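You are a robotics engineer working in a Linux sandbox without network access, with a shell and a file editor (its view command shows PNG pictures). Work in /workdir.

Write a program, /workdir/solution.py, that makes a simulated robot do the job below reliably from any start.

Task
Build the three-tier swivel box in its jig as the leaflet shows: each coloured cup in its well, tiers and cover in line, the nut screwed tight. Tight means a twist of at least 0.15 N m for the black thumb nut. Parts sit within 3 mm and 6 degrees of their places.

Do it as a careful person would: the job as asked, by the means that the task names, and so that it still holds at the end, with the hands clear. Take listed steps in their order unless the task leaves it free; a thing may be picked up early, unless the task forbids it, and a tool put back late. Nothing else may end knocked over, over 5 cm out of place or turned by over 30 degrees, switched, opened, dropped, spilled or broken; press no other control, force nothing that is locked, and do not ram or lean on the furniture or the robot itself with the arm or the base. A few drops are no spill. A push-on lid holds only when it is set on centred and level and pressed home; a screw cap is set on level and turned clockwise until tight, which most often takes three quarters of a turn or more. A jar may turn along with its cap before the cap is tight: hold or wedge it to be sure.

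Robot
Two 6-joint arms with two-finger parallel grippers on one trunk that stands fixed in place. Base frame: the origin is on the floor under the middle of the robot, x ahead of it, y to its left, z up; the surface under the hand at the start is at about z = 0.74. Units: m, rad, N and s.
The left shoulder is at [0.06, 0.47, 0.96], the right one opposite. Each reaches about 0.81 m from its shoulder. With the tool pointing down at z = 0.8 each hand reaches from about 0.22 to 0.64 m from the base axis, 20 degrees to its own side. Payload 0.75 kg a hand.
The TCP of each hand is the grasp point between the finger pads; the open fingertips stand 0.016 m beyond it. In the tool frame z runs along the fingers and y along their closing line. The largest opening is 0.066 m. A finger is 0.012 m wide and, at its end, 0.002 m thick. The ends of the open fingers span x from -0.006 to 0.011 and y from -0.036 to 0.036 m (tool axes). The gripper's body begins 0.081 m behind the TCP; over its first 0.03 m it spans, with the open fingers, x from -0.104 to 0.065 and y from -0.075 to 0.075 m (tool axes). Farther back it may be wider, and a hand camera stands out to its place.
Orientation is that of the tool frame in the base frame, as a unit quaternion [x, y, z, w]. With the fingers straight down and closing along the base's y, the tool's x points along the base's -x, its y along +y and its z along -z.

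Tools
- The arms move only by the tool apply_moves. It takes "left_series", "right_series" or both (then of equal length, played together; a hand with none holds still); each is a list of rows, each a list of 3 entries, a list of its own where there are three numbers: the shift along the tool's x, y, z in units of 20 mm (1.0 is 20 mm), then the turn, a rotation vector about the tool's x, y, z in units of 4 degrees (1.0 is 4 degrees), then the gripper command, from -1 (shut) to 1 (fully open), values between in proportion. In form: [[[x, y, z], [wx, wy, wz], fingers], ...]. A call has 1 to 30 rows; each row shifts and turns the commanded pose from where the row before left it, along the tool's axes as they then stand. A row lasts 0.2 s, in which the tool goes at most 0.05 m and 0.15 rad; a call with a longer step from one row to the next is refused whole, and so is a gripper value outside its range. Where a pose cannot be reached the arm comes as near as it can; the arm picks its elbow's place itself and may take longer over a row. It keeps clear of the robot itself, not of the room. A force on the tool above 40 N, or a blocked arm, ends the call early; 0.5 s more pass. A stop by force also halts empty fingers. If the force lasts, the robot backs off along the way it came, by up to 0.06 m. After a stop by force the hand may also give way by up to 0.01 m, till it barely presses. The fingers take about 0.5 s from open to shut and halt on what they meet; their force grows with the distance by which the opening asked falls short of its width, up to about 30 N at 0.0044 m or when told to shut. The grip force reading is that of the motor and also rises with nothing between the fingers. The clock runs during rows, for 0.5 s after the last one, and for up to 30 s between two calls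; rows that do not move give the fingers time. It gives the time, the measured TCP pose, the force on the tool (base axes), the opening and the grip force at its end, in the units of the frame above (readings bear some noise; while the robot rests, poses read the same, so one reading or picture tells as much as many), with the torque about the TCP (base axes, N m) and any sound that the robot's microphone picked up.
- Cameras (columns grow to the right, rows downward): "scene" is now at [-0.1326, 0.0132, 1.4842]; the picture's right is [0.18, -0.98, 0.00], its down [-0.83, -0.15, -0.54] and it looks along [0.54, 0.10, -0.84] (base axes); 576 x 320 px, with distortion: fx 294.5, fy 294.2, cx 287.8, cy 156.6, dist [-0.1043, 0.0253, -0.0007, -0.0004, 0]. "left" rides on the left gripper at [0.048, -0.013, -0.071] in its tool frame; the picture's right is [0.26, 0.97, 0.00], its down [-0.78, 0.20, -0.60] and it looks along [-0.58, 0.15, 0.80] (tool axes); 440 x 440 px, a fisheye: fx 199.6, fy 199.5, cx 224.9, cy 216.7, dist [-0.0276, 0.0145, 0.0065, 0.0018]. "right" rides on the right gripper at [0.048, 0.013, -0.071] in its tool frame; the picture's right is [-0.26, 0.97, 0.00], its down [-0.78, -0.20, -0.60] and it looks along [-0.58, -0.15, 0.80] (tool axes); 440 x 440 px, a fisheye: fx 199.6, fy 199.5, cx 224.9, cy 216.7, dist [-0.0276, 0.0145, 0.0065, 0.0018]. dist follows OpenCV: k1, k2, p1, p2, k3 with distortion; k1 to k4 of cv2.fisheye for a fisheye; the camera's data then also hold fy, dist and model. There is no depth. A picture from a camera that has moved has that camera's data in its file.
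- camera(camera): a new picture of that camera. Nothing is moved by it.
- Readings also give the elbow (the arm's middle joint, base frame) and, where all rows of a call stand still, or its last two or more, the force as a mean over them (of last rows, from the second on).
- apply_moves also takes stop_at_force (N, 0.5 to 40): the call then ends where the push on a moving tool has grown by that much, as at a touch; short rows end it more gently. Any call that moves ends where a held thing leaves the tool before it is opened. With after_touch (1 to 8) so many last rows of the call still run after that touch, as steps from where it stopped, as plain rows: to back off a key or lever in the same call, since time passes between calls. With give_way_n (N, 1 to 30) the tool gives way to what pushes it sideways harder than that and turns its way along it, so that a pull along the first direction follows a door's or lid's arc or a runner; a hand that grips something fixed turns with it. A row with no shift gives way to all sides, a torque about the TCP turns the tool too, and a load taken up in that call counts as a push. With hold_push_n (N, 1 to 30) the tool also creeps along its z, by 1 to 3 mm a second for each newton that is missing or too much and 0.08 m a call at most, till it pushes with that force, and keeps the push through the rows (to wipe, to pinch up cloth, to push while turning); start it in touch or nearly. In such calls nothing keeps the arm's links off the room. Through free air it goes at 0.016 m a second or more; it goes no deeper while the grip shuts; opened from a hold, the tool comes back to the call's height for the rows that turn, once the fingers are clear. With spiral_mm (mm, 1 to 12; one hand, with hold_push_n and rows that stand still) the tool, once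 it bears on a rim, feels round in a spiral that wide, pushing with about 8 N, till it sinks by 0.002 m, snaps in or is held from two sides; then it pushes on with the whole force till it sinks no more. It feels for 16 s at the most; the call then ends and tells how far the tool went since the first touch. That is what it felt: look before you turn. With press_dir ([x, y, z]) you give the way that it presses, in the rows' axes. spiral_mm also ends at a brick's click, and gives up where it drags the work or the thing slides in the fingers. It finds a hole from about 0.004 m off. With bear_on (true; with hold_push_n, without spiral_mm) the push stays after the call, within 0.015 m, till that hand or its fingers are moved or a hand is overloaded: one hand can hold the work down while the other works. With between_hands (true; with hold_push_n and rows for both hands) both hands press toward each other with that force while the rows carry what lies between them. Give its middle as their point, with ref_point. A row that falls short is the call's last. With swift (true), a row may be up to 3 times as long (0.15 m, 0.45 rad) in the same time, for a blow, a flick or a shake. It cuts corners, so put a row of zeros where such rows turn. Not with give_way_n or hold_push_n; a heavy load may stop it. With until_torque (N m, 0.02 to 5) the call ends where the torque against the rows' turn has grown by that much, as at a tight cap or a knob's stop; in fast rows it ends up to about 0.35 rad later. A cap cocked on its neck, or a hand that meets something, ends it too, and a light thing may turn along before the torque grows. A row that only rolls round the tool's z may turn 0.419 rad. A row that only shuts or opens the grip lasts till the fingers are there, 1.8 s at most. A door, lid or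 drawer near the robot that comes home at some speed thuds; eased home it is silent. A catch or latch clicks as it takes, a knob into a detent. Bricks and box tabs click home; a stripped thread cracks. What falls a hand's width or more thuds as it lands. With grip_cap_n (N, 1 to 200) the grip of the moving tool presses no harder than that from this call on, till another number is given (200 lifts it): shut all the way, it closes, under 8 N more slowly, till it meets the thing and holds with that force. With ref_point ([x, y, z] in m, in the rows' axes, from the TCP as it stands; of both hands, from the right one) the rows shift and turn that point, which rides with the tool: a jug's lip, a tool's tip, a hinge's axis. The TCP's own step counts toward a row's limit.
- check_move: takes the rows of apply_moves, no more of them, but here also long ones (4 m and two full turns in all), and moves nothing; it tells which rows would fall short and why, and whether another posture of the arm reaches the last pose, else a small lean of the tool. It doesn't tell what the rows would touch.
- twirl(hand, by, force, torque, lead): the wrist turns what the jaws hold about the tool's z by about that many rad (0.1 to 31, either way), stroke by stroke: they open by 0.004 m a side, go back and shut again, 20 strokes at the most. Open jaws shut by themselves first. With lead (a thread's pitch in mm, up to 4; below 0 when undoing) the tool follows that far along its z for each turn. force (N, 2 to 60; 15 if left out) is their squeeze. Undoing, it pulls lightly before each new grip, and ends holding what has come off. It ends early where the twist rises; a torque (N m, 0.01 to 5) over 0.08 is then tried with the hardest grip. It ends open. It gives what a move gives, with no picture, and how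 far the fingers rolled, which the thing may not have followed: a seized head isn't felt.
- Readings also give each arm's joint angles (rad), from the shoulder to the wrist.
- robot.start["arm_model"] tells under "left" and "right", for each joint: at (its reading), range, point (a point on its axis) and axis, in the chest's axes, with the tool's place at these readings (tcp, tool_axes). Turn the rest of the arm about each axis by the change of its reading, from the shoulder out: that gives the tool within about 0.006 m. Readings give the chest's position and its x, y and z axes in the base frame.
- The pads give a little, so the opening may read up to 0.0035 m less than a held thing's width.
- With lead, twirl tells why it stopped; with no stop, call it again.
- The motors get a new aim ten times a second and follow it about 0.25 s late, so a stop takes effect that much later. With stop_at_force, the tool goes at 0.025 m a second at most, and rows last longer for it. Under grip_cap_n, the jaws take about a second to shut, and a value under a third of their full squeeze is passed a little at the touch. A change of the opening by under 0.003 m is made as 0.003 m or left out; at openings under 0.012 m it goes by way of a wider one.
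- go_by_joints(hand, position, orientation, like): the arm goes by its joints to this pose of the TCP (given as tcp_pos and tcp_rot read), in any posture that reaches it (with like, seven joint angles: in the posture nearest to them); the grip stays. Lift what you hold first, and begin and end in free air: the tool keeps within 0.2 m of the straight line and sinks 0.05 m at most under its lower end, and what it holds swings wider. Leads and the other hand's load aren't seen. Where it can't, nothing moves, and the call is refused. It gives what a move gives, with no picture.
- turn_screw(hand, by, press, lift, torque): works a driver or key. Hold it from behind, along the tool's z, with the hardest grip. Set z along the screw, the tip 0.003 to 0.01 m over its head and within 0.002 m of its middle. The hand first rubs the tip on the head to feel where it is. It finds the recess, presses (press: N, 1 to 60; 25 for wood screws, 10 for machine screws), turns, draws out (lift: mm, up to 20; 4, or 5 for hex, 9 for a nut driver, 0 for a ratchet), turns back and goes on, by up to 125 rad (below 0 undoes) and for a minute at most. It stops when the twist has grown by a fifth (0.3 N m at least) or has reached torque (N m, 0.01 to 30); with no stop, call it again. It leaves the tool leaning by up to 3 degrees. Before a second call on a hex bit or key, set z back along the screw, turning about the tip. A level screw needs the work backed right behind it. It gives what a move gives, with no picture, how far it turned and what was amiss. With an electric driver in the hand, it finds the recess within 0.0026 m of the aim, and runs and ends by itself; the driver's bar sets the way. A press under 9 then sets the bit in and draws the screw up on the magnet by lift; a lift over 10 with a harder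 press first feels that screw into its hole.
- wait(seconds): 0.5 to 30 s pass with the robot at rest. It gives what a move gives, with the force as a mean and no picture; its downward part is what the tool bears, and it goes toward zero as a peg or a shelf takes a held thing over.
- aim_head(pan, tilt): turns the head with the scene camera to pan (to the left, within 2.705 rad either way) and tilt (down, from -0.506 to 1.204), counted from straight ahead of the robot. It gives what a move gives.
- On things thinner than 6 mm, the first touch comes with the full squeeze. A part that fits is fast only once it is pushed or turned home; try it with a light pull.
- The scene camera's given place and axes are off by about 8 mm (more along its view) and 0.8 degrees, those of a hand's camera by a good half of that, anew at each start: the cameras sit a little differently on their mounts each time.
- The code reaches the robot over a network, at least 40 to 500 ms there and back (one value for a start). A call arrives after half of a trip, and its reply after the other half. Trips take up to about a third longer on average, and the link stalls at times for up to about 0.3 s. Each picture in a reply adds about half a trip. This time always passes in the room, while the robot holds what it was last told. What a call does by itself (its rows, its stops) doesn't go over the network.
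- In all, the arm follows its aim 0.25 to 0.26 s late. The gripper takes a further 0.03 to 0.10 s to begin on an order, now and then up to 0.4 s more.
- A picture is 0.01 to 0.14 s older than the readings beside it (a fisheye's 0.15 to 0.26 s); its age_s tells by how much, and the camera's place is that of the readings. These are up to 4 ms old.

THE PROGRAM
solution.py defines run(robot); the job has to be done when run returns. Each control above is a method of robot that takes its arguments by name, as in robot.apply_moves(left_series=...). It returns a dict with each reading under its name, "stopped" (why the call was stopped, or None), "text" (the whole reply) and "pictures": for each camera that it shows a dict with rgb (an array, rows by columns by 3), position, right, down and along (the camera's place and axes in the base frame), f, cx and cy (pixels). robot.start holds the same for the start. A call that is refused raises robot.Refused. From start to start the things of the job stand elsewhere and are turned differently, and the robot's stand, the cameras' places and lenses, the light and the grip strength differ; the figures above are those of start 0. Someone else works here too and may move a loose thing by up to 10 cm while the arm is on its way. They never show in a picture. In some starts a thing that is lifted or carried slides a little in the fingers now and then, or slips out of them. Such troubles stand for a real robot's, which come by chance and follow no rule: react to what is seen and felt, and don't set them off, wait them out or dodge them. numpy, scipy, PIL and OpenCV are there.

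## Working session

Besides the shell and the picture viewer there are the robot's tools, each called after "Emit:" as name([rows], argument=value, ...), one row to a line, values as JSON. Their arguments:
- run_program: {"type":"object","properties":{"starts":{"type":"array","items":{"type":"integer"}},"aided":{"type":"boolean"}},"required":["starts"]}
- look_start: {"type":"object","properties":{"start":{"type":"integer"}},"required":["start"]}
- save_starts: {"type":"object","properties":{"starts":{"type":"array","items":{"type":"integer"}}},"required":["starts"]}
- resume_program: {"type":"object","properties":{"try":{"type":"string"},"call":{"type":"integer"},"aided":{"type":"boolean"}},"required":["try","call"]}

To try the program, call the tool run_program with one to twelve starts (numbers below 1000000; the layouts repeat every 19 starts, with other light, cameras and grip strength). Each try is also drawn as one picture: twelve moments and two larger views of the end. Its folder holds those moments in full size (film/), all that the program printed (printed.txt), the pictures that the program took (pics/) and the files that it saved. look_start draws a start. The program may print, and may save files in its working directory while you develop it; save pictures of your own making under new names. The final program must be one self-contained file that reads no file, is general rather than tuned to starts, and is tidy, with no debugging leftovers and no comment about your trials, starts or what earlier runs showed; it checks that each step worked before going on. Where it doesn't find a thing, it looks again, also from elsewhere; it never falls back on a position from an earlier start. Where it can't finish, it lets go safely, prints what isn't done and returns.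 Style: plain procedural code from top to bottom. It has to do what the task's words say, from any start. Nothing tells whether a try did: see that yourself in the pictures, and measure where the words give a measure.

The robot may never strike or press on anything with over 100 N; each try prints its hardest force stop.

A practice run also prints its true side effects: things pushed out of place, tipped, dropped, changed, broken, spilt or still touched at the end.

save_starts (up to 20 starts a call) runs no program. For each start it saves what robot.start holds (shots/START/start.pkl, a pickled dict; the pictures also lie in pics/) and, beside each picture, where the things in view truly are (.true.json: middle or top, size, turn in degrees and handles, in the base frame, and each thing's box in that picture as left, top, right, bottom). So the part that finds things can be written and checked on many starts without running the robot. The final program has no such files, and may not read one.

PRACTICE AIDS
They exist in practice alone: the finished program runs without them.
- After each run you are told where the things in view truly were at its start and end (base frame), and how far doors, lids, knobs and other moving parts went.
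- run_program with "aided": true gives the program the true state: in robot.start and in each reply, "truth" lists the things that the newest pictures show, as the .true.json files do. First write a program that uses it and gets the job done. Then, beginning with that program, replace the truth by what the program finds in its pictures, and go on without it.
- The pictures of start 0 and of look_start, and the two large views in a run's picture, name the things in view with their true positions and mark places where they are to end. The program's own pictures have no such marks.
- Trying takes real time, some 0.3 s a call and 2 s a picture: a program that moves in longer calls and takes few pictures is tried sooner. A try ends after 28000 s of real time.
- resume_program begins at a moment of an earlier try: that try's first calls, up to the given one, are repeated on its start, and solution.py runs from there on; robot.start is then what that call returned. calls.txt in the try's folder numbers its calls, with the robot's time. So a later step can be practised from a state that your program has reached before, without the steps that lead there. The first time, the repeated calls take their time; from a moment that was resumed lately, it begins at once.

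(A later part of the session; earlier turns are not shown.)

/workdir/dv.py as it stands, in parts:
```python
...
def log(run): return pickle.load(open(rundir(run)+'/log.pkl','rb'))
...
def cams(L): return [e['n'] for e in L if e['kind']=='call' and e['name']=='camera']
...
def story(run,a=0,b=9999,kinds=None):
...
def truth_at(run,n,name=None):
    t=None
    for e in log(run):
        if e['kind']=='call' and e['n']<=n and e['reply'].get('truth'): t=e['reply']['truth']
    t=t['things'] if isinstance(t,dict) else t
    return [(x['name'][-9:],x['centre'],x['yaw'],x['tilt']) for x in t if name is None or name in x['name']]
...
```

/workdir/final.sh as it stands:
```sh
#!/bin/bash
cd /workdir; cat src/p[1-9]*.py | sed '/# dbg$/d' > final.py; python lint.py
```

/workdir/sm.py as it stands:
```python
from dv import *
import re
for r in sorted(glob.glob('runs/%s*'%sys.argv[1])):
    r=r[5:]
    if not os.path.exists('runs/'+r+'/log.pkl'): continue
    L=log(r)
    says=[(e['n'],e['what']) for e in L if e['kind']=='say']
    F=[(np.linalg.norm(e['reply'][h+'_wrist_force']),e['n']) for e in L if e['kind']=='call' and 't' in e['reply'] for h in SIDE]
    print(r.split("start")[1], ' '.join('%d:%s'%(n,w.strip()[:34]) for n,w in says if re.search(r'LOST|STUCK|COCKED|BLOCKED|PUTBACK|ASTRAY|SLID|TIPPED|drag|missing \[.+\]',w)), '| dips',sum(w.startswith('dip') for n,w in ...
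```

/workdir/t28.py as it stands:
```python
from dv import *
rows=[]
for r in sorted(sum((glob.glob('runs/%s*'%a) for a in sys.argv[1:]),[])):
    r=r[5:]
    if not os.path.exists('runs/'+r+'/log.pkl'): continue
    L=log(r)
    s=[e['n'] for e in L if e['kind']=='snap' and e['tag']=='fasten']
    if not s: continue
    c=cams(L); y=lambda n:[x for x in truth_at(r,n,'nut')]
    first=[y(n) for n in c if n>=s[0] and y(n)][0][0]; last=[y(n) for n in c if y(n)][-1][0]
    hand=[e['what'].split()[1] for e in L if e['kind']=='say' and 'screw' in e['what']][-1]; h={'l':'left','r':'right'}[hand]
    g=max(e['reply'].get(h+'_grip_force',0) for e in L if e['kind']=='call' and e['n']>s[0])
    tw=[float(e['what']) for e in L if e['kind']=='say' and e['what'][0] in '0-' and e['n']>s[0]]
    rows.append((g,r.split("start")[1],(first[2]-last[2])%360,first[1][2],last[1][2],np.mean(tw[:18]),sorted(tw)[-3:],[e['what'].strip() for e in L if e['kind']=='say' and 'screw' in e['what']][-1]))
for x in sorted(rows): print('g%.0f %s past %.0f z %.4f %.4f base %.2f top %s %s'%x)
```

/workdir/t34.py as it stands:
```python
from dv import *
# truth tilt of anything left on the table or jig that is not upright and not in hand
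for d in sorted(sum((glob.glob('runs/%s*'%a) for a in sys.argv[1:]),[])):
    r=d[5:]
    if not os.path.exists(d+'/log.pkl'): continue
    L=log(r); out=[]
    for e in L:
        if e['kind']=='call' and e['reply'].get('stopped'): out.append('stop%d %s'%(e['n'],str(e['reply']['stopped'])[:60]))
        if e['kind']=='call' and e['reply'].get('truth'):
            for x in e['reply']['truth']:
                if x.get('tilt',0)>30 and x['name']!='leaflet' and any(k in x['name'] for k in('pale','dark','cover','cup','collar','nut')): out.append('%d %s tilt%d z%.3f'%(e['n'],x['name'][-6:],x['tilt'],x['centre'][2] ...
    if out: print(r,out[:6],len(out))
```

Emit:
run_program(starts=[1035,1036,1037,1038,1039,1040,1041,1042,1043], aided=true)

```text
start 1035: the program ran to its end; ended at 1165 s after 655 calls; force stops 0; side effects: none; picture: runs/040_start1035/film.png
truly, at the start (base frame, m): pale tier middle [0.379, 0.385, 0.751], turned 33.0 degrees; dark tier middle [0.548, -0.146, 0.751], turned 152.0 degrees; swivel cover middle [0.371, -0.163, 0.746], turned 150.0 degrees; little lacquered cup middle [0.387, 0.203, 0.748], turned 97.0 degrees; little lacquered cup middle [0.311, 0.004, 0.748], turned 159.0 degrees; little lacquered cup middle [0.587, 0.149, 0.748], turned -32.0 degrees; little lacquered cup middle [0.315, 0.134, 0.748], turned -161.0 degrees; little lacquered cup middle [0.59, 0.084, 0.748], turned -146.0 degrees; little lacquered cup middle [0.564, 0.229, 0.748], turned 75.0 degrees; brass collar middle [0.39, 0.065, 0.744], turned -85.0 degrees; black thumb nut middle [0.566, -0.27, 0.752], turned -72.0 degrees; bottom tier middle [0.5, 0.03, 0.793], turned -90.0 degrees; leaflet middle [0.742, 0.125, 0.873], turned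 -88.0 degrees
truly, at the end (base frame, m): pale tier middle [0.5, 0.029, 0.778], turned -90.0 degrees; dark tier middle [0.5, 0.029, 0.801], turned -90.0 degrees; swivel cover middle [0.5, 0.029, 0.819], turned -90.0 degrees; brass collar middle [0.5, -0.021, 0.829], turned -132.0 degrees; black thumb nut middle [0.5, -0.02, 0.845], turned -94.0 degrees; stepped roof middle [0.4, -0.59, 0.769], turned -90.0 degrees; grooved post middle [0.55, -0.462, 0.797], turned -90.0 degrees; grooved post middle [0.55, -0.528, 0.797], turned 0.0 degrees; grooved post middle [0.55, -0.592, 0.797], turned -90.0 degrees; post holder middle [0.55, -0.56, 0.75], turned -90.0 degrees; grooved post middle [0.55, -0.657, 0.797], turned 180.0 degrees
The box is built and the nut is tight.
calls 655 t 1165.2 cpu 78 MB 297

start 1036: the program ran to its end; ended at 940 s after 542 calls; force stops 0; side effects: none; picture: runs/040_start1036/film.png
truly, at the start (base frame, m): pale tier middle [0.432, 0.149, 0.751], turned -100.0 degrees; dark tier middle [0.552, -0.271, 0.751], turned -83.0 degrees; swivel cover middle [0.369, -0.322, 0.746], turned 91.0 degrees; little lacquered cup middle [0.351, 0.273, 0.748], turned 35.0 degrees; little lacquered cup middle [0.342, 0.135, 0.748], turned -106.0 degrees; little lacquered cup middle [0.377, 0.035, 0.748], turned 124.0 degrees; little lacquered cup middle [0.567, -0.136, 0.748], turned -52.0 degrees; little lacquered cup middle [0.579, 0.116, 0.748], turned 89.0 degrees; little lacquered cup middle [0.488, 0.3, 0.748], turned -118.0 degrees; brass collar middle [0.478, -0.229, 0.744], turned 84.0 degrees; black thumb nut middle [0.64, -0.312, 0.752], turned -177.0 degrees; bottom tier middle [0.5, -0.07, 0.793],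 turned -90.0 degrees
truly, at the end (base frame, m): pale tier middle [0.5, -0.07, 0.778], turned -90.0 degrees; dark tier middle [0.5, -0.07, 0.801], turned -90.0 degrees; swivel cover middle [0.5, -0.07, 0.819], turned -90.0 degrees; little lacquered cup middle [0.5, -0.034, 0.802], turned 93.0 degrees; little lacquered cup middle [0.5, -0.079, 0.802], turned -83.0 degrees; brass collar middle [0.5, -0.12, 0.829], turned 121.0 degrees; black thumb nut middle [0.5, -0.12, 0.845], turned 159.0 degrees; grooved post middle [0.55, -0.562, 0.797], turned -90.0 degrees; stepped roof middle [0.4, -0.69, 0.769], turned -90.0 degrees; grooved post middle [0.55, -0.628, 0.797], turned 0.0 degrees
truly, parts that move: door lever turns from 0 (shut) to 40 (open) degrees: -0 at the start, -0 to -0 on the way, -0 at the end
The box is built and the nut is tight.
calls 542 t 939.6 cpu 69 MB 297

start 1037: the program ran to its end; ended at 1154 s after 718 calls; force stops 0; side effects: none; picture: runs/040_start1037/film.png
truly, at the start (base frame, m): pale tier middle [0.316, 0.007, 0.751], turned -5.0 degrees; dark tier middle [0.392, -0.141, 0.751], turned 60.0 degrees; swivel cover middle [0.419, -0.344, 0.746], turned 119.0 degrees; little lacquered cup middle [0.387, 0.262, 0.748], turned 27.0 degrees; little lacquered cup middle [0.427, 0.169, 0.748], turned -146.0 degrees; little lacquered cup middle [0.59, 0.256, 0.748], turned -97.0 degrees; little lacquered cup middle [0.528, 0.155, 0.748], turned 124.0 degrees; little lacquered cup middle [0.297, -0.13, 0.748], turned 140.0 degrees; little lacquered cup middle [0.277, 0.221, 0.748], turned -12.0 degrees; brass collar middle [0.475, -0.171, 0.744], turned -152.0 degrees; black thumb nut middle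 [0.515, -0.242, 0.752], turned 25.0 degrees; bottom tier middle [0.45, 0.03, 0.793], turned -90.0 degrees
truly, at the end (base frame, m): pale tier middle [0.45, 0.03, 0.778], turned -91.0 degrees; dark tier middle [0.45, 0.03, 0.801], turned -91.0 degrees; swivel cover middle [0.45, 0.03, 0.819], turned -90.0 degrees; brass collar middle [0.45, -0.02, 0.829], turned -114.0 degrees; black thumb nut middle [0.449, -0.02, 0.845], turned 12.0 degrees; stepped roof middle [0.35, -0.59, 0.769], turned -90.0 degrees; grooved post middle [0.5, -0.462, 0.797], turned -90.0 degrees; grooved post middle [0.5, -0.528, 0.797], turned 0.0 degrees; grooved post middle [0.5, -0.592, 0.797], turned -90.0 degrees; post holder middle [0.5, -0.56, 0.75], turned -90.0 degrees; grooved post middle [0.5, -0.657, 0.797], turned 180.0 degrees
The box is built and the nut is tight.
calls 718 t 1153.9 cpu 75 MB 297

start 1038: the program ran to its end; ended at 1287 s after 835 calls; force stops 0; side effects: none; picture: runs/040_start1038/film.png
truly, at the start (base frame, m): pale tier middle [0.562, 0.158, 0.751], turned -142.0 degrees; dark tier middle [0.414, -0.105, 0.751], turned 2.0 degrees; swivel cover middle [0.59, -0.267, 0.746], turned 1.0 degrees; little lacquered cup middle [0.393, -0.006, 0.748], turned 64.0 degrees; little lacquered cup middle [0.348, 0.209, 0.748], turned -102.0 degrees; little lacquered cup middle [0.681, 0.257, 0.748], turned 67.0 degrees; little lacquered cup middle [0.639, -0.076, 0.748], turned -129.0 degrees; little lacquered cup middle [0.477, 0.353, 0.748], turned 21.0 degrees; little lacquered cup middle [0.556, 0.334, 0.748], turned -91.0 degrees; brass collar middle [0.437, -0.176, 0.744], turned -147.0 degrees; black thumb nut middle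 [0.367, 0.083, 0.752], turned 112.0 degrees; bottom tier middle [0.55, -0.02, 0.793], turned -90.0 degrees
truly, at the end (base frame, m): pale tier middle [0.55, -0.02, 0.778], turned -91.0 degrees; dark tier middle [0.55, -0.02, 0.801], turned -91.0 degrees; swivel cover middle [0.549, -0.02, 0.819], turned -90.0 degrees; brass collar middle [0.549, -0.07, 0.829], turned -129.0 degrees; black thumb nut middle [0.55, -0.07, 0.845], turned 33.0 degrees; stepped roof middle [0.45, -0.64, 0.769], turned -90.0 degrees
truly, parts that move: door lever turns from 0 (shut) to 40 (open) degrees: -0 at the start, -0 to -0 on the way, -0 at the end
The box is built and the nut is tight.
calls 835 t 1286.7 cpu 84 MB 297

start 1039: the program ran to its end; ended at 927 s after 556 calls; force stops 0; side effects: none; picture: runs/040_start1039/film.png
truly, at the start (base frame, m): pale tier middle [0.343, -0.088, 0.751], turned -37.0 degrees; dark tier middle [0.479, -0.405, 0.751], turned 91.0 degrees; swivel cover middle [0.364, -0.291, 0.746], turned 103.0 degrees; little lacquered cup middle [0.244, -0.092, 0.748], turned -12.0 degrees; little lacquered cup middle [0.386, 0.094, 0.748], turned 69.0 degrees; little lacquered cup middle [0.245, 0.181, 0.748], turned 176.0 degrees; little lacquered cup middle [0.39, 0.196, 0.748], turned 147.0 degrees; little lacquered cup middle [0.355, 0.031, 0.748], turned -175.0 degrees; little lacquered cup middle [0.458, 0.077, 0.748], turned -3.0 degrees; brass collar middle [0.273, -0.259, 0.744], turned -18.0 degrees; black thumb nut middle [0.331, -0.182, 0.752], turned 160.0 degrees; bottom tier middle [0.45, -0.12, 0.793], turned -90.0 degrees; leaflet middle [0.657, -0.037, 0.873], turned -98.0 degrees; grooved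 post middle [0.5, -0.612, 0.797], turned -90.0 degrees
truly, at the end (base frame, m): pale tier middle [0.45, -0.12, 0.778], turned -91.0 degrees; dark tier middle [0.45, -0.12, 0.801], turned -90.0 degrees; swivel cover middle [0.45, -0.12, 0.819], turned -90.0 degrees; brass collar middle [0.45, -0.17, 0.829], turned -7.0 degrees; black thumb nut middle [0.45, -0.17, 0.845], turned 112.0 degrees; grooved post middle [0.5, -0.612, 0.797], turned -90.0 degrees
truly, parts that move: door lever turns from 0 (shut) to 40 (open) degrees: -0 at the start, -0 to -0 on the way, -0 at the end
!! 111 stopped in row 5 (right hand): the held thing left the tool; the comma []
The box is built and the nut is tight.
calls 556 t 926.8 cpu 75 MB 297

start 1040: the program ran to its end; ended at 927 s after 547 calls; force stops 0; side effects: none; picture: runs/040_start1040/film.png
truly, at the start (base frame, m): pale tier middle [0.323, -0.109, 0.751], turned -176.0 degrees; dark tier middle [0.565, -0.403, 0.751], turned -81.0 degrees; swivel cover middle [0.361, -0.383, 0.746], turned -31.0 degrees; little lacquered cup middle [0.43, -0.255, 0.748], turned 143.0 degrees; little lacquered cup middle [0.262, 0.024, 0.748], turned 4.0 degrees; little lacquered cup middle [0.411, 0.203, 0.748], turned 88.0 degrees; little lacquered cup middle [0.271, 0.134, 0.748], turned -31.0 degrees; little lacquered cup middle [0.375, 0.034, 0.748], turned 62.0 degrees; little lacquered cup middle [0.508, 0.118, 0.748], turned -5.0 degrees; brass collar middle [0.55, -0.147, 0.744], turned 84.0 degrees; black thumb nut middle [0.309, -0.271, 0.752], turned -15.0 degrees; bottom tier middle [0.45, -0.12, 0.793], turned -90.0 degrees; leaflet middle [0.698, -0.102, 0.873], turned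 -91.0 degrees; grooved post middle [0.5, -0.612, 0.797], turned -90.0 degrees; grooved post middle [0.5, -0.678, 0.797], turned 0.0 degrees
truly, at the end (base frame, m): pale tier middle [0.45, -0.12, 0.778], turned -91.0 degrees; dark tier middle [0.45, -0.121, 0.801], turned -91.0 degrees; swivel cover middle [0.45, -0.121, 0.819], turned -91.0 degrees; brass collar middle [0.449, -0.171, 0.829], turned 94.0 degrees; black thumb nut middle [0.45, -0.17, 0.845], turned -61.0 degrees; grooved post middle [0.5, -0.612, 0.797], turned -90.0 degrees; grooved post middle [0.5, -0.678, 0.797], turned 0.0 degrees; stepped roof middle [0.35, -0.74, 0.769], turned -90.0 degrees
truly, parts that move: door lever turns from 0 (shut) to 40 (open) degrees: -0 at the start, -0 to -0 on the way, -0 at the end
The box is built and the nut is tight.
calls 547 t 926.5 cpu 74 MB 297

start 1041: the program ran to its end; ended at 938 s after 541 calls; force stops 0; side effects: none; picture: runs/040_start1041/film.png
truly, at the start (base frame, m): pale tier middle [0.465, 0.194, 0.751], turned -66.0 degrees; dark tier middle [0.485, -0.317, 0.751], turned -97.0 degrees; swivel cover middle [0.375, -0.118, 0.746], turned -88.0 degrees; little lacquered cup middle [0.36, 0.078, 0.748], turned -66.0 degrees; little lacquered cup middle [0.541, 0.079, 0.748], turned 14.0 degrees; little lacquered cup middle [0.265, 0.007, 0.748], turned 21.0 degrees; little lacquered cup middle [0.404, 0.318, 0.748], turned -67.0 degrees; little lacquered cup middle [0.359, 0.215, 0.748], turned 106.0 degrees; little lacquered cup middle [0.33, 0.353, 0.748], turned -56.0 degrees; brass collar middle [0.531, -0.12, 0.744], turned 49.0 degrees; black thumb nut middle [0.303, -0.239, 0.752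], turned 89.0 degrees; bottom tier middle [0.45, -0.02, 0.793], turned -90.0 degrees; leaflet middle [0.677, -0.061, 0.873], turned -89.0 degrees
truly, at the end (base frame, m): pale tier middle [0.45, -0.02, 0.778], turned -90.0 degrees; dark tier middle [0.45, -0.02, 0.801], turned -90.0 degrees; swivel cover middle [0.45, -0.019, 0.819], turned -90.0 degrees; little lacquered cup middle [0.45, 0.019, 0.802], turned 153.0 degrees; little lacquered cup middle [0.451, -0.028, 0.802], turned -35.0 degrees; brass collar middle [0.45, -0.069, 0.829], turned 82.0 degrees; black thumb nut middle [0.45, -0.07, 0.845], turned 97.0 degrees; grooved post middle [0.5, -0.512, 0.797], turned -90.0 degrees; stepped roof middle [0.35, -0.64, 0.769], turned -90.0 degrees; grooved post middle [0.5, -0.578, 0.797], turned 0.0 degrees; grooved post middle [0.5, -0.642, 0.797], turned -90.0 degrees; post holder middle [0.5, -0.61, 0.75], turned -90.0 degrees
truly, parts that move: door lever turns from 0 (shut) to 40 (open) degrees: -0 at the start, -0 to -0 on the way, -0 at the end
The box is built and the nut is tight.
calls 541 t 937.6 cpu 68 MB 298

start 1042: the program ran to its end; ended at 1011 s after 664 calls; force stops 0; side effects: none; picture: runs/040_start1042/film.png
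truly, at the start (base frame, m): pale tier middle [0.482, 0.345, 0.751], turned -120.0 degrees; dark tier middle [0.527, 0.151, 0.751], turned -88.0 degrees; swivel cover middle [0.463, -0.117, 0.746], turned -69.0 degrees; little lacquered cup middle [0.354, 0.247, 0.748], turned 155.0 degrees; little lacquered cup middle [0.447, 0.24, 0.748], turned 127.0 degrees; little lacquered cup middle [0.284, 0.202, 0.748], turned 110.0 degrees; little lacquered cup middle [0.329, 0.063, 0.748], turned -83.0 degrees; little lacquered cup middle [0.253, 0.085, 0.748], turned 105.0 degrees; little lacquered cup middle [0.261, 0.368, 0.748], turned 153.0 degrees; brass collar middle [0.349, -0.186, 0.744], turned 122.0 degrees; black thumb nut middle [0.368, -0.044, 0.752], turned -110.0 degrees; bottom tier middle [0.45, 0.08, 0.793], turned -90.0 degrees; leaflet middle [0.696, 0.091, 0.873], turned -91.0 degrees
truly, at the end (base frame, m): pale tier middle [0.45, 0.081, 0.778], turned -91.0 degrees; dark tier middle [0.45, 0.081, 0.801], turned -91.0 degrees; swivel cover middle [0.45, 0.08, 0.819], turned -90.0 degrees; brass collar middle [0.45, 0.03, 0.829], turned 129.0 degrees; black thumb nut middle [0.449, 0.03, 0.845], turned -151.0 degrees; stepped roof middle [0.35, -0.54, 0.769], turned -90.0 degrees; grooved post middle [0.5, -0.412, 0.797], turned -90.0 degrees; grooved post middle [0.5, -0.478, 0.797], turned 0.0 degrees; grooved post middle [0.5, -0.542, 0.797], turned -90.0 degrees; post holder middle [0.5, -0.51, 0.75], turned -90.0 degrees; grooved post middle [0.5, -0.607, 0.797], turned 180.0 degrees
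The box is built and the nut is tight.
calls 664 t 1011.4 cpu 89 MB 295

start 1043: the program ran to its end; ended at 1018 s after 562 calls; force stops 0; side effects: none; picture: runs/040_start1043/film.png
truly, at the start (base frame, m): pale tier middle [0.548, 0.206, 0.751], turned 91.0 degrees; dark tier middle [0.487, -0.31, 0.751], turned -162.0 degrees; swivel cover middle [0.351, -0.188, 0.746], turned -3.0 degrees; little lacquered cup middle [0.314, 0.169, 0.748], turned 96.0 degrees; little lacquered cup middle [0.334, 0.286, 0.748], turned -134.0 degrees; little lacquered cup middle [0.368, -0.001, 0.748], turned -37.0 degrees; little lacquered cup middle [0.331, 0.079, 0.748], turned -101.0 degrees; little lacquered cup middle [0.341, -0.101, 0.748], turned 53.0 degrees; little lacquered cup middle [0.552, 0.054, 0.748], turned -59.0 degrees; black thumb nut middle [0.312, -0.279, 0.752], turned 19.0 degrees; bottom tier middle [0.5, -0.07, 0.793], turned -90.0 degrees
truly, at the end (base frame, m): pale tier middle [0.5, -0.07, 0.778], turned -90.0 degrees; dark tier middle [0.5, -0.07, 0.801], turned -90.0 degrees; swivel cover middle [0.5, -0.07, 0.819], turned -90.0 degrees; brass collar middle [0.499, -0.12, 0.829], turned 155.0 degrees; black thumb nut middle [0.5, -0.12, 0.845], turned -60.0 degrees; grooved post middle [0.55, -0.562, 0.797], turned -90.0 degrees; stepped roof middle [0.4, -0.69, 0.769], turned -90.0 degrees; grooved post middle [0.55, -0.628, 0.797], turned 0.0 degrees
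truly, parts that move: door lever turns from 0 (shut) to 40 (open) degrees: -0 at the start, -0 to -0 on the way, -0 at the end
The box is built and the nut is tight.
calls 562 t 1018.3 cpu 70 MB 297
```

```bash
cd /workdir; python sm.py 040; python t28.py 040; python t34.py 040
```

```text
1035 105:LOST | dips 9 legs 13 F35@569
1036  | dips 7 legs 11 F34@474
1037 249:COCKED0.81[8.1,-0.2,9.4] 258:COCKED0.57[3.3,-0.1,6.1] | dips 10 legs 12 F30@605
1038  | dips 16 legs 15 F34@75
1039 111:LOST 189:LOST | dips 5 legs 14 F30@455
1040  | dips 5 legs 12 F32@31
1041  | dips 6 legs 11 F33@376
1042 41:LOST | dips 15 legs 14 F35@592
1043 301:SLID[1.2,-0.3,-1.7][-0.1,-1.3,0.0] | dips 6 legs 13 F33@484
g22 1039 past 42 z 0.8510 0.8450 base 0.07 top [0.32, 0.32, 0.37] screw r t0 240
g23 1037 past 43 z 0.8510 0.8450 base 0.01 top [0.26, 0.29, 0.34] screw r t18 120
g23 1038 past 53 z 0.8510 0.8450 base -0.03 top [0.25, 0.25, 0.25] screw r t30 100
g24 1043 past 43 z 0.8510 0.8450 base 0.06 top [0.29, 0.29, 0.3] screw r t0 240
g29 1042 past 49 z 0.8510 0.8450 base 0.02 top [0.3, 0.32, 0.34] screw l t18 135
g34 1041 past 46 z 0.8510 0.8450 base 0.06 top [0.35, 0.36, 0.37] screw r t0 240
g34 1036 past 42 z 0.8510 0.8450 base 0.06 top [0.32, 0.35, 0.37] screw r t0 240
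g34 1035 past 56 z 0.8510 0.8450 base -0.02 top [0.26, 0.27, 0.27] screw r t30 105
g34 1040 past 48 z 0.8510 0.8450 base 0.07 top [0.33, 0.36, 0.44] screw r t0 240
040_start1037 ['247 ed cup tilt40 z0.808', '248 ed cup tilt40 z0.808', '249 ed cup tilt40 z0.808', '250 ed cup tilt40 z0.808', '251 ed cup tilt40 z0.808', '252 ed cup tilt40 z0.808'] 13
040_start1039 ['stop111 stopped in row 5 (right hand): the held thing left the tool;'] 1
```

```bash
cd /workdir; cat > t37.py <<'E'
from dv import *
import collections
C=collections.defaultdict(list)
for d in sorted(sum((glob.glob('runs/%s*'%a) for a in sys.argv[1:]),[])):
    r=d[5:]
    if not os.path.exists(d+'/log.pkl'): continue
    name=None; n=0
    for e in log(r)+[{'kind':'leg','name':None}]:
        if e['kind']=='leg':
            if name and 'cup' not in name and n: C[name].append(n); n>3 and print(r,name,n,at_n)
            name=e['name']; n=0; at_n=e.get('n')
        if e['kind']=='lined': n+=1
for k,v in C.items(): print(k,np.bincount(v))
E
python t37.py 027 028 033 035 036 037 040; python -c "
from dv import *
r='040_start1037'
story(r,235,275)
for n in cams(log(r)):
    if 240<n<272: print(n,[x[1:] for x in truth_at(r,n,'cup') if x[1][2]>.795])"
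```

```text
027_start273 cover 4 270
027_start278 cover 4 287
028_start281 pale tier 4 92
028_start282 cover 4 259
033_start1011 pale tier 4 98
036_start1019 pale tier 4 115
036_start1019 dark tier 4 240
037_start1028 cover 4 234
040_start1038 dark tier 5 211
040_start1038 cover 4 345
040_start1042 dark tier 5 181
pale tier [ 0 50  5  2  3]
dark tier [ 0 49  5  1  1  2]
cover [ 0 48  5  0  5]
collar [ 0 50  8]
nut [ 0 55  2  1]
 p0.73/0.3,-0.4 L@244[-0.0,-0.5,11.0] D[2.8,-1.9,2.1] D[4.0,-3.6,2.0] COCKED0.81[8.1,-0.2,9.4] D[-0.1,-0.5,2.7] COCKED0.57[3.3,-0.1,6.1] D[-0.3,-0.6,2.4] home0.89[-3.3,-4.1,0.8]
266 purple cup l  t12 c0.5: p0.84/1.4,-0.5 p0.85/0.3,0.6
241 [([0.445, 0.068, 0.828], 170.0, 0)]
249 [([0.449, 0.065, 0.808], 177.0, 40)]
258 [([0.44, 0.066, 0.807], 179.0, 28)]
266 [([0.44, 0.066, 0.802], 177.0, 0)]
269 [([0.44, 0.066, 0.802], 177.0, 0)]
271 [([0.44, 0.066, 0.802], 177.0, 0)]
```

```bash
cd /workdir; cp -r src src_v040; ./final.sh >/dev/null; sed -n 1,330p final.py
```

```text
"""Build the three-tier swivel box in its jig.

The head camera finds the jig, which fixes the world frame. Each arm is calibrated against the jig
with its own camera, and the hand cameras map the table. The parts then go in one by one in the
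leaflet's order, each measured where it lies, in the fingers and in its place. At last the tiers
are swivelled against the jig's stop and the nut is screwed tight.

Poses are 4x4 matrices in metres; the sizes of things are written in millimetres.
"""
from itertools import product

import cv2
import numpy as np
from scipy.ndimage import gaussian_filter1d
from scipy.spatial import ConvexHull
from scipy.spatial.distance import cdist
from scipy.spatial.transform import Rotation

MM = 0.001
DEG = np.pi / 180
TABLE = 0.74
SIDE = {"right": 1, "left": -1}


# ---------------------------------------------------------------- frames

def frame(position=(0, 0, 0), rotation=np.eye(3)):
    pose = np.eye(4)
    pose[:3, :3] = rotation
    pose[:3, 3] = position
    return pose


def shift(x=0.0, y=0.0, z=0.0):
    return frame((x, y, z))


def turn(axis, angle):
    """Rotation about the x (0), y (1) or z (2) axis."""
    i, j = (axis + 1) % 3, (axis + 2) % 3
    pose = np.eye(4)
    pose[i, i] = pose[j, j] = np.cos(angle)
    pose[j, i] = np.sin(angle)
    pose[i, j] = -pose[j, i]
    return pose


def inv(pose):
    return frame(-pose[:3, :3].T @ pose[:3, 3], pose[:3, :3].T)


def at(pose, points):
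    """Points given in a pose's own frame, in its parent's."""
    return np.asarray(points, float) @ pose[:3, :3].T + pose[:3, 3]


def nudge(step):
    """The pose made of a shift and a rotation vector."""
    return frame(step[:3], cv2.Rodrigues(np.array(step[3:], float))[0])


def gap(a, b):
    """The nudge, in a's own axes, that leads from a to b."""
    step = inv(a) @ b
    return np.r_[step[:3, 3], Rotation.from_matrix(step[:3, :3]).as_rotvec()]


def adjoint(pose):
    """Carries a small nudge from the pose's own axes into its parent's."""
    rotation = pose[:3, :3]
    lever = np.cross(pose[:3, 3], rotation.T).T
    return np.block([[rotation, lever], [np.zeros((3, 3)), rotation]])


def spread(millimetres, degrees, about=np.eye(4)):
    """Covariance of a pose that is unsure by so much along and round the axes of `about`."""
    sigma = np.r_[np.broadcast_to(millimetres, 3) * MM, np.broadcast_to(degrees, 3) * DEG]
    root = adjoint(about) * sigma
    return root @ root.T


def wrap(angle):
    return (angle + np.pi) % (2 * np.pi) - np.pi


def yaw_of(pose):
    return np.arctan2(-pose[0, 1], pose[1, 1])


def lean_of(pose):
    return np.arccos(np.clip(pose[2, 2], -1, 1))


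def upright(x, y, z, yaw):
    return shift(x, y, z) @ turn(2, yaw)


def apart(a, b):
    return np.hypot(*(a[:2, 3] - b[:2, 3]))


def pointing(heading, tilt):
    """Fingers down, then swung by `tilt` towards `heading`, the way the hand camera faces."""
    return turn(2, heading) @ turn(1, np.pi - tilt)


# ---------------------------------------------------------------- kinematics

UPPER_ARM = np.hypot(0.06, 0.3)
UPPER_BEND = np.arctan2(0.06, 0.3)
FOREARM = 0.3
WRIST_TO_TCP = 0.1997
JOINT_LOW = np.array([-2.9, -1.6, 0.42, -1.9, 0.25, -2.93])
JOINT_HIGH = np.array([2.9, 1.2, 2.75, 1.9, 2.1, 2.93])


def shoulder(hand):
    return np.array([0.06, -0.47 * SIDE[hand], 0.96])


def forward(hand, q):
    """Tool pose at the joint angles q, and the joints' screw axes as columns."""
    side = SIDE[hand]
    chain = [(2, side, 0, (0, 0, 0)), (1, 1, 0, (0.06, 0, 0.3)), (1, 1, -np.pi / 2, (FOREARM, 0, 0)),
             (0, side, 0, (0, 0, 0)), (1, 1, 0, (0, 0, 0)), (0, side, 0, (WRIST_TO_TCP, 0, 0))]
    pose, points, axes = frame(shoulder(hand)), [], []
    for angle, (axis, sign, zero, link) in zip(q, chain):
        points.append(pose[:3, 3])
        axes.append(sign * pose[:3, axis])
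        pose = pose @ turn(axis, sign * angle + zero) @ frame(link)
    return pose @ turn(1, np.pi / 2), np.c_[np.cross(points, axes), axes].T


def inverse(hand, pose):
    """Joint angles for a tool pose; beyond its reach the arm is stretched towards it."""
    side = SIDE[hand]
    x, y, z = pose[:3, 3] - WRIST_TO_TCP * pose[:3, 2] - shoulder(hand)
    bearing, radius = np.arctan2(y, x), np.hypot(x, y)
    span = np.hypot(radius, z)
    cosine = (UPPER_ARM ** 2 + span ** 2 - FOREARM ** 2) / (2 * UPPER_ARM * span)
    upper = np.arctan2(z, radius) + np.arccos(min(cosine, 1))
    fore = np.arctan2(z - UPPER_ARM * np.sin(upper), radius - UPPER_ARM * np.cos(upper))
    lift = np.pi / 2 - upper - UPPER_BEND
    wrist = turn(1, fore) @ turn(2, -bearing) @ pose @ turn(1, -np.pi / 2)
    return np.array([side * bearing, lift, np.pi / 2 - fore - lift,
                     side * np.arctan2(wrist[1, 0], -wrist[2, 0]), np.arccos(np.clip(wrist[0, 0], -1, 1)),
                     side * np.arctan2(wrist[0, 1], wrist[0, 2])])


def tool_at(arm, q):
    """Where the tool truly is when the joints read q."""
    return frame(arm["errors"][6:9]) @ forward(arm["hand"], q + arm["errors"][:6])[0]


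def joints_for(arm, pose):
    """What the joints read when the tool truly is at this pose."""
    return inverse(arm["hand"], frame(-arm["errors"][6:9]) @ pose) - arm["errors"][:6]


def tool(arm):
    return tool_at(arm, arm["q"])


def joint_room(arm, pose):
    """How far the tightest joint is from its useful limit at this pose; below zero it is out of reach."""
    q = joints_for(arm, pose)
    return min((q - JOINT_LOW).min(), (JOINT_HIGH - q).min(), q[2] + arm["errors"][2] - JOINT_LOW[2])


# ---------------------------------------------------------------- shapes
# A shape has sharp edges (rows of point and direction), rounded bodies that show an outline,
# and convex solids that hide what lies behind them. Its origin is under its middle.
# A box is (x from, x to, y from, y to, z from, z to); a profile is a list of (radius, height).

TIER_LENGTH, TIER_WIDTH, TIER_HEIGHT, COVER_HEIGHT = 124.0, 50.0, 23.0, 12.0
POST_X, FAR_WELL_X, NEAR_WELL_X = 49.9, -36.9, 9.0
BOARD = (-85, 85, -42.1, 45, 1.5, 13.1)
BOTTOM_TIER = (-62, 62, -25, 25, 13.1, 26.7)
STOP = (-69.5, -52.4, 26.6, 42.3, 13.1, 80.9)
POST_TOP = 101.8
POST = (POST_X - 3, POST_X + 3, -3, 3, 0, POST_TOP)
CUP_PROFILE = [(11.5, 0), (14.9, 3), (16, 6), (16.6, 10), (16.1, 13.5), (14.6, 17.2)]
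COLLAR_PROFILE = [(8.3, 0), (8.55, 0.3), (8.55, 7.1), (8.3, 7.4)]
NUT_PROFILE = [(11.5, 0.6), (13.15, 1.8), (13.5, 15.7), (11, 19), (7.5, 20.6), (2.5, 22)]
LEVELS = BOTTOM_TIER[5] + np.cumsum([0, TIER_HEIGHT, TIER_HEIGHT, COVER_HEIGHT, COLLAR_PROFILE[-1][1]])


def line(start, end, step=3.0, trim=2.0):
    start, end = np.array(start, float), np.array(end, float)
    length = np.linalg.norm(end - start)
    way = (end - start) / length
    along = np.linspace(trim, length - trim, max(2, int((length - 2 * trim) / step) + 1))
    return np.c_[(start + along[:, None] * way) * MM, np.tile(way, (len(along), 1))]


def ring(x, y, z, radius, count=None):
    angle = np.linspace(0, 2 * np.pi, count or max(14, int(radius * 3)), endpoint=False)
    cos, sin = np.cos(angle), np.sin(angle)
    return np.c_[(x + radius * cos) * MM, (y + radius * sin) * MM, 0 * cos + z * MM, -sin, cos, 0 * cos]


def rim(box, z, trim=2.0):
    ends = [(box[0], box[2], z), (box[1], box[2], z), (box[1], box[3], z), (box[0], box[3], z)]
    return [line(ends[i - 1], ends[i], trim=trim) for i in range(4)]


def uprights(box):
    return [line((x, y, box[4]), (x, y, box[5])) for x in box[:2] for y in box[2:4]]


def corners(box):
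    return np.array([(x, y, z) for x in box[:2] for y in box[2:4] for z in box[4:]]) * MM


def lathe(profile, x=0.0, count=48):
    return np.vstack([ring(x, 0, z, radius, count)[:, :3] for radius, z in profile])


def solid(points, grow=-0.3):
    """The planes that bound the convex hull of the points."""
    planes = np.unique(np.round(ConvexHull(points).equations, 6), axis=0)
    return planes - [0, 0, 0, grow * MM]


def jig_shape():
    post = [(2.7, BOTTOM_TIER[5] + 3), (2.7, POST_TOP - 0.8), (1.9, POST_TOP)]
    edges = rim(BOARD, BOARD[4]) + rim(BOARD, BOARD[5]) + uprights(BOARD)
    edges += rim(STOP, STOP[5]) + uprights(STOP) + rim(BOTTOM_TIER, BOTTOM_TIER[5], 4)
    edges += [ring(x, 0, BOTTOM_TIER[5], 17.55) for x in (FAR_WELL_X, NEAR_WELL_X)]
    edges += [ring(x, y, 14.2, 3.9, 10) for x in (-74.9, 74.9) for y in (17.8, -32.2)]
    solids = [solid(corners(box)) for box in (BOARD, BOTTOM_TIER, STOP)] + [solid(lathe(post, POST_X, 8))]
    return {"edges": np.vstack(edges), "rounds": [lathe(post, POST_X, 24)], "solids": solids}


def slab_shape(height, wells):
    box = (-TIER_LENGTH / 2, TIER_LENGTH / 2, -TIER_WIDTH / 2, TIER_WIDTH / 2, 0, height)
    prism = np.vstack([ring(x * (box[1] - 3.2), y * (box[3] - 3.2), z, 3.2, 12)[:, :3]
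                       for x in (-1, 1) for y in (-1, 1) for z in (0.9, height)])
    edges = rim(box, height, 4) + [ring(POST_X, 0, height, 3.2)] + [ring(x, 0, height, 17.55) for x in wells]
    return {"edges": np.vstack(edges), "rounds": [prism], "solids": [solid(prism)], "body": corners(box),
            "hull": solid(corners(box), 1), "height": height * MM, "width": TIER_WIDTH * MM, "round": False}


def turned_shape(profile, edge):
    """A part that is turned on a lathe, with one sharp circular edge (radius and height) within its outline."""
    body = lathe(profile, count=12)
    return {"edges": ring(0, 0, edge[1], edge[0]), "rounds": [lathe(profile)], "body": body, "hull": solid(body, 1),
            "solids": [solid(lathe(profile, count=24))], "height": profile[-1][1] * MM,
            "width": 2 * max(radius for radius, _ in profile) * MM, "round": True}


def finger_shape(opening):
    """The edges of both fingers that the hand camera sees, in the tool frame."""
    edges = []
    for side in (-1, 1):
        near, far, back, outer, heel = [(x, side * (opening / MM / 2 + y), z) for x, y, z in (
            (7.2, 0, 16), (-1.6, 0, 16), (-23.8, 6.15, -45), (7.9, 2.33, 16), (17.4, 23.3, -32))]
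        edges += [line(near, far, 0.5, 1.5), line(far, back, 1.5, 3), line(outer, heel, 1.5, 3)]
    return {"edges": np.vstack(edges), "rounds": [], "solids": []}


JIG = jig_shape()
SHAPES = {"tier": slab_shape(TIER_HEIGHT, (FAR_WELL_X, NEAR_WELL_X)), "cover": slab_shape(COVER_HEIGHT, ()),
          "cup": turned_shape(CUP_PROFILE, (10.8, 17.2)), "collar": turned_shape(COLLAR_PROFILE, (3.15, 7.4)),
          "nut": turned_shape(NUT_PROFILE, (13.5, 15.7))}
CUP_MOUTH = {"edges": np.vstack([ring(0, 0, 17.2, radius) for radius in (10.8, 14.4)]), "rounds": [], "solids": []}

# One finger, its y counted outward from its pad, and the body of the gripper.
FINGER = [np.array(piece) * MM for piece in (
    [(x, y, z) for x, z, ys in ((7.9, 16, (0, 2.4)), (-2, 16, (0, 2.4)), (17.4, -32, (5, 24)), (-26, -50, (7, 26)))
     for y in ys],
    [(x, y, z) for y in (5, 29) for x, z in ((17, -32), (23, -38), (24, -45), (20, -53), (14, -56), (-27, -54),
                                             (-27, -45))])] + [corners((-26, 16, 7, 36, -80, -52))]
FINGER_SOLIDS = {side: [solid(piece * [1, side, 1], 1.2) for piece in FINGER] for side in (-1, 1)}
PALM_SOLID = solid(corners((-110, 10, -90, 90, -110, -66)), 0)


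# ---------------------------------------------------------------- fitting shapes to pictures

FISHEYE_RADIUS = 208


def project(picture, points):
    """Pixels of points given in the camera's frame."""
    x, y, z = np.moveaxis(points, -1, 0)
    d = picture["dist"]
    if picture["model"] == "fisheye":
        radius = np.hypot(x, y) + 1e-12
        angle = np.arctan2(radius, z)
        a2 = angle * angle
        scale = angle * (1 + a2 * (d[0] + a2 * (d[1] + a2 * (d[2] + a2 * d[3])))) / radius
        u, v = scale * x, scale * y
    else:
        x, y = x / z, y / z
        r2 = x * x + y * y
        scale = 1 + r2 * (d[0] + r2 * (d[1] + r2 * d[4]))
        u = x * scale + 2 * d[2] * x * y + d[3] * (r2 + 2 * x * x)
        v = y * scale + 2 * d[3] * x * y + d[2] * (r2 + 2 * y * y)
    return np.stack([picture["f"] * u + picture["cx"], picture["fy"] * v + picture["cy"]], -1)


def in_view(picture, pixels):
    height, width = picture["rgb"].shape[:2]
    inside = (pixels > 4).all(-1) & (pixels < [width - 5, height - 5]).all(-1)
    if picture["model"] == "fisheye":
        inside &= np.hypot(pixels[..., 0] - picture["cx"], pixels[..., 1] - picture["cy"]) < FISHEYE_RADIUS
    return inside


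def given_pose(picture):
    u, _, v = np.linalg.svd(np.array([picture["right"], picture["down"], picture["along"]]).T)
    return frame(picture["position"], u @ v)


def hidden(points, eye, planes):
    """Which points a convex solid hides from the eye."""
    start = planes[:, :3] @ eye + planes[:, 3]
    slope = (points - eye) @ planes[:, :3].T
    meet = -start / np.where(slope == 0, 1e-12, slope)
    return np.where(slope < 0, meet, 0).max(1).clip(0) < np.where(slope >= 0, meet, 1).min(1).clip(None, 1)


def silhouette(points, eye, step=1.5 * MM):
    """The outline of a convex body as seen from the eye, as rows of point and direction."""
    view = points.mean(0) - eye
    view /= np.linalg.norm(view)
    rays = points - eye
    flat = rays @ np.linalg.svd(view[None])[2][1:].T / (rays @ view)[:, None]
    loop = points[cv2.convexHull(np.float32(flat * 1000), returnPoints=False)[:, 0]]
    loop = np.vstack([loop, loop[:1]])
```

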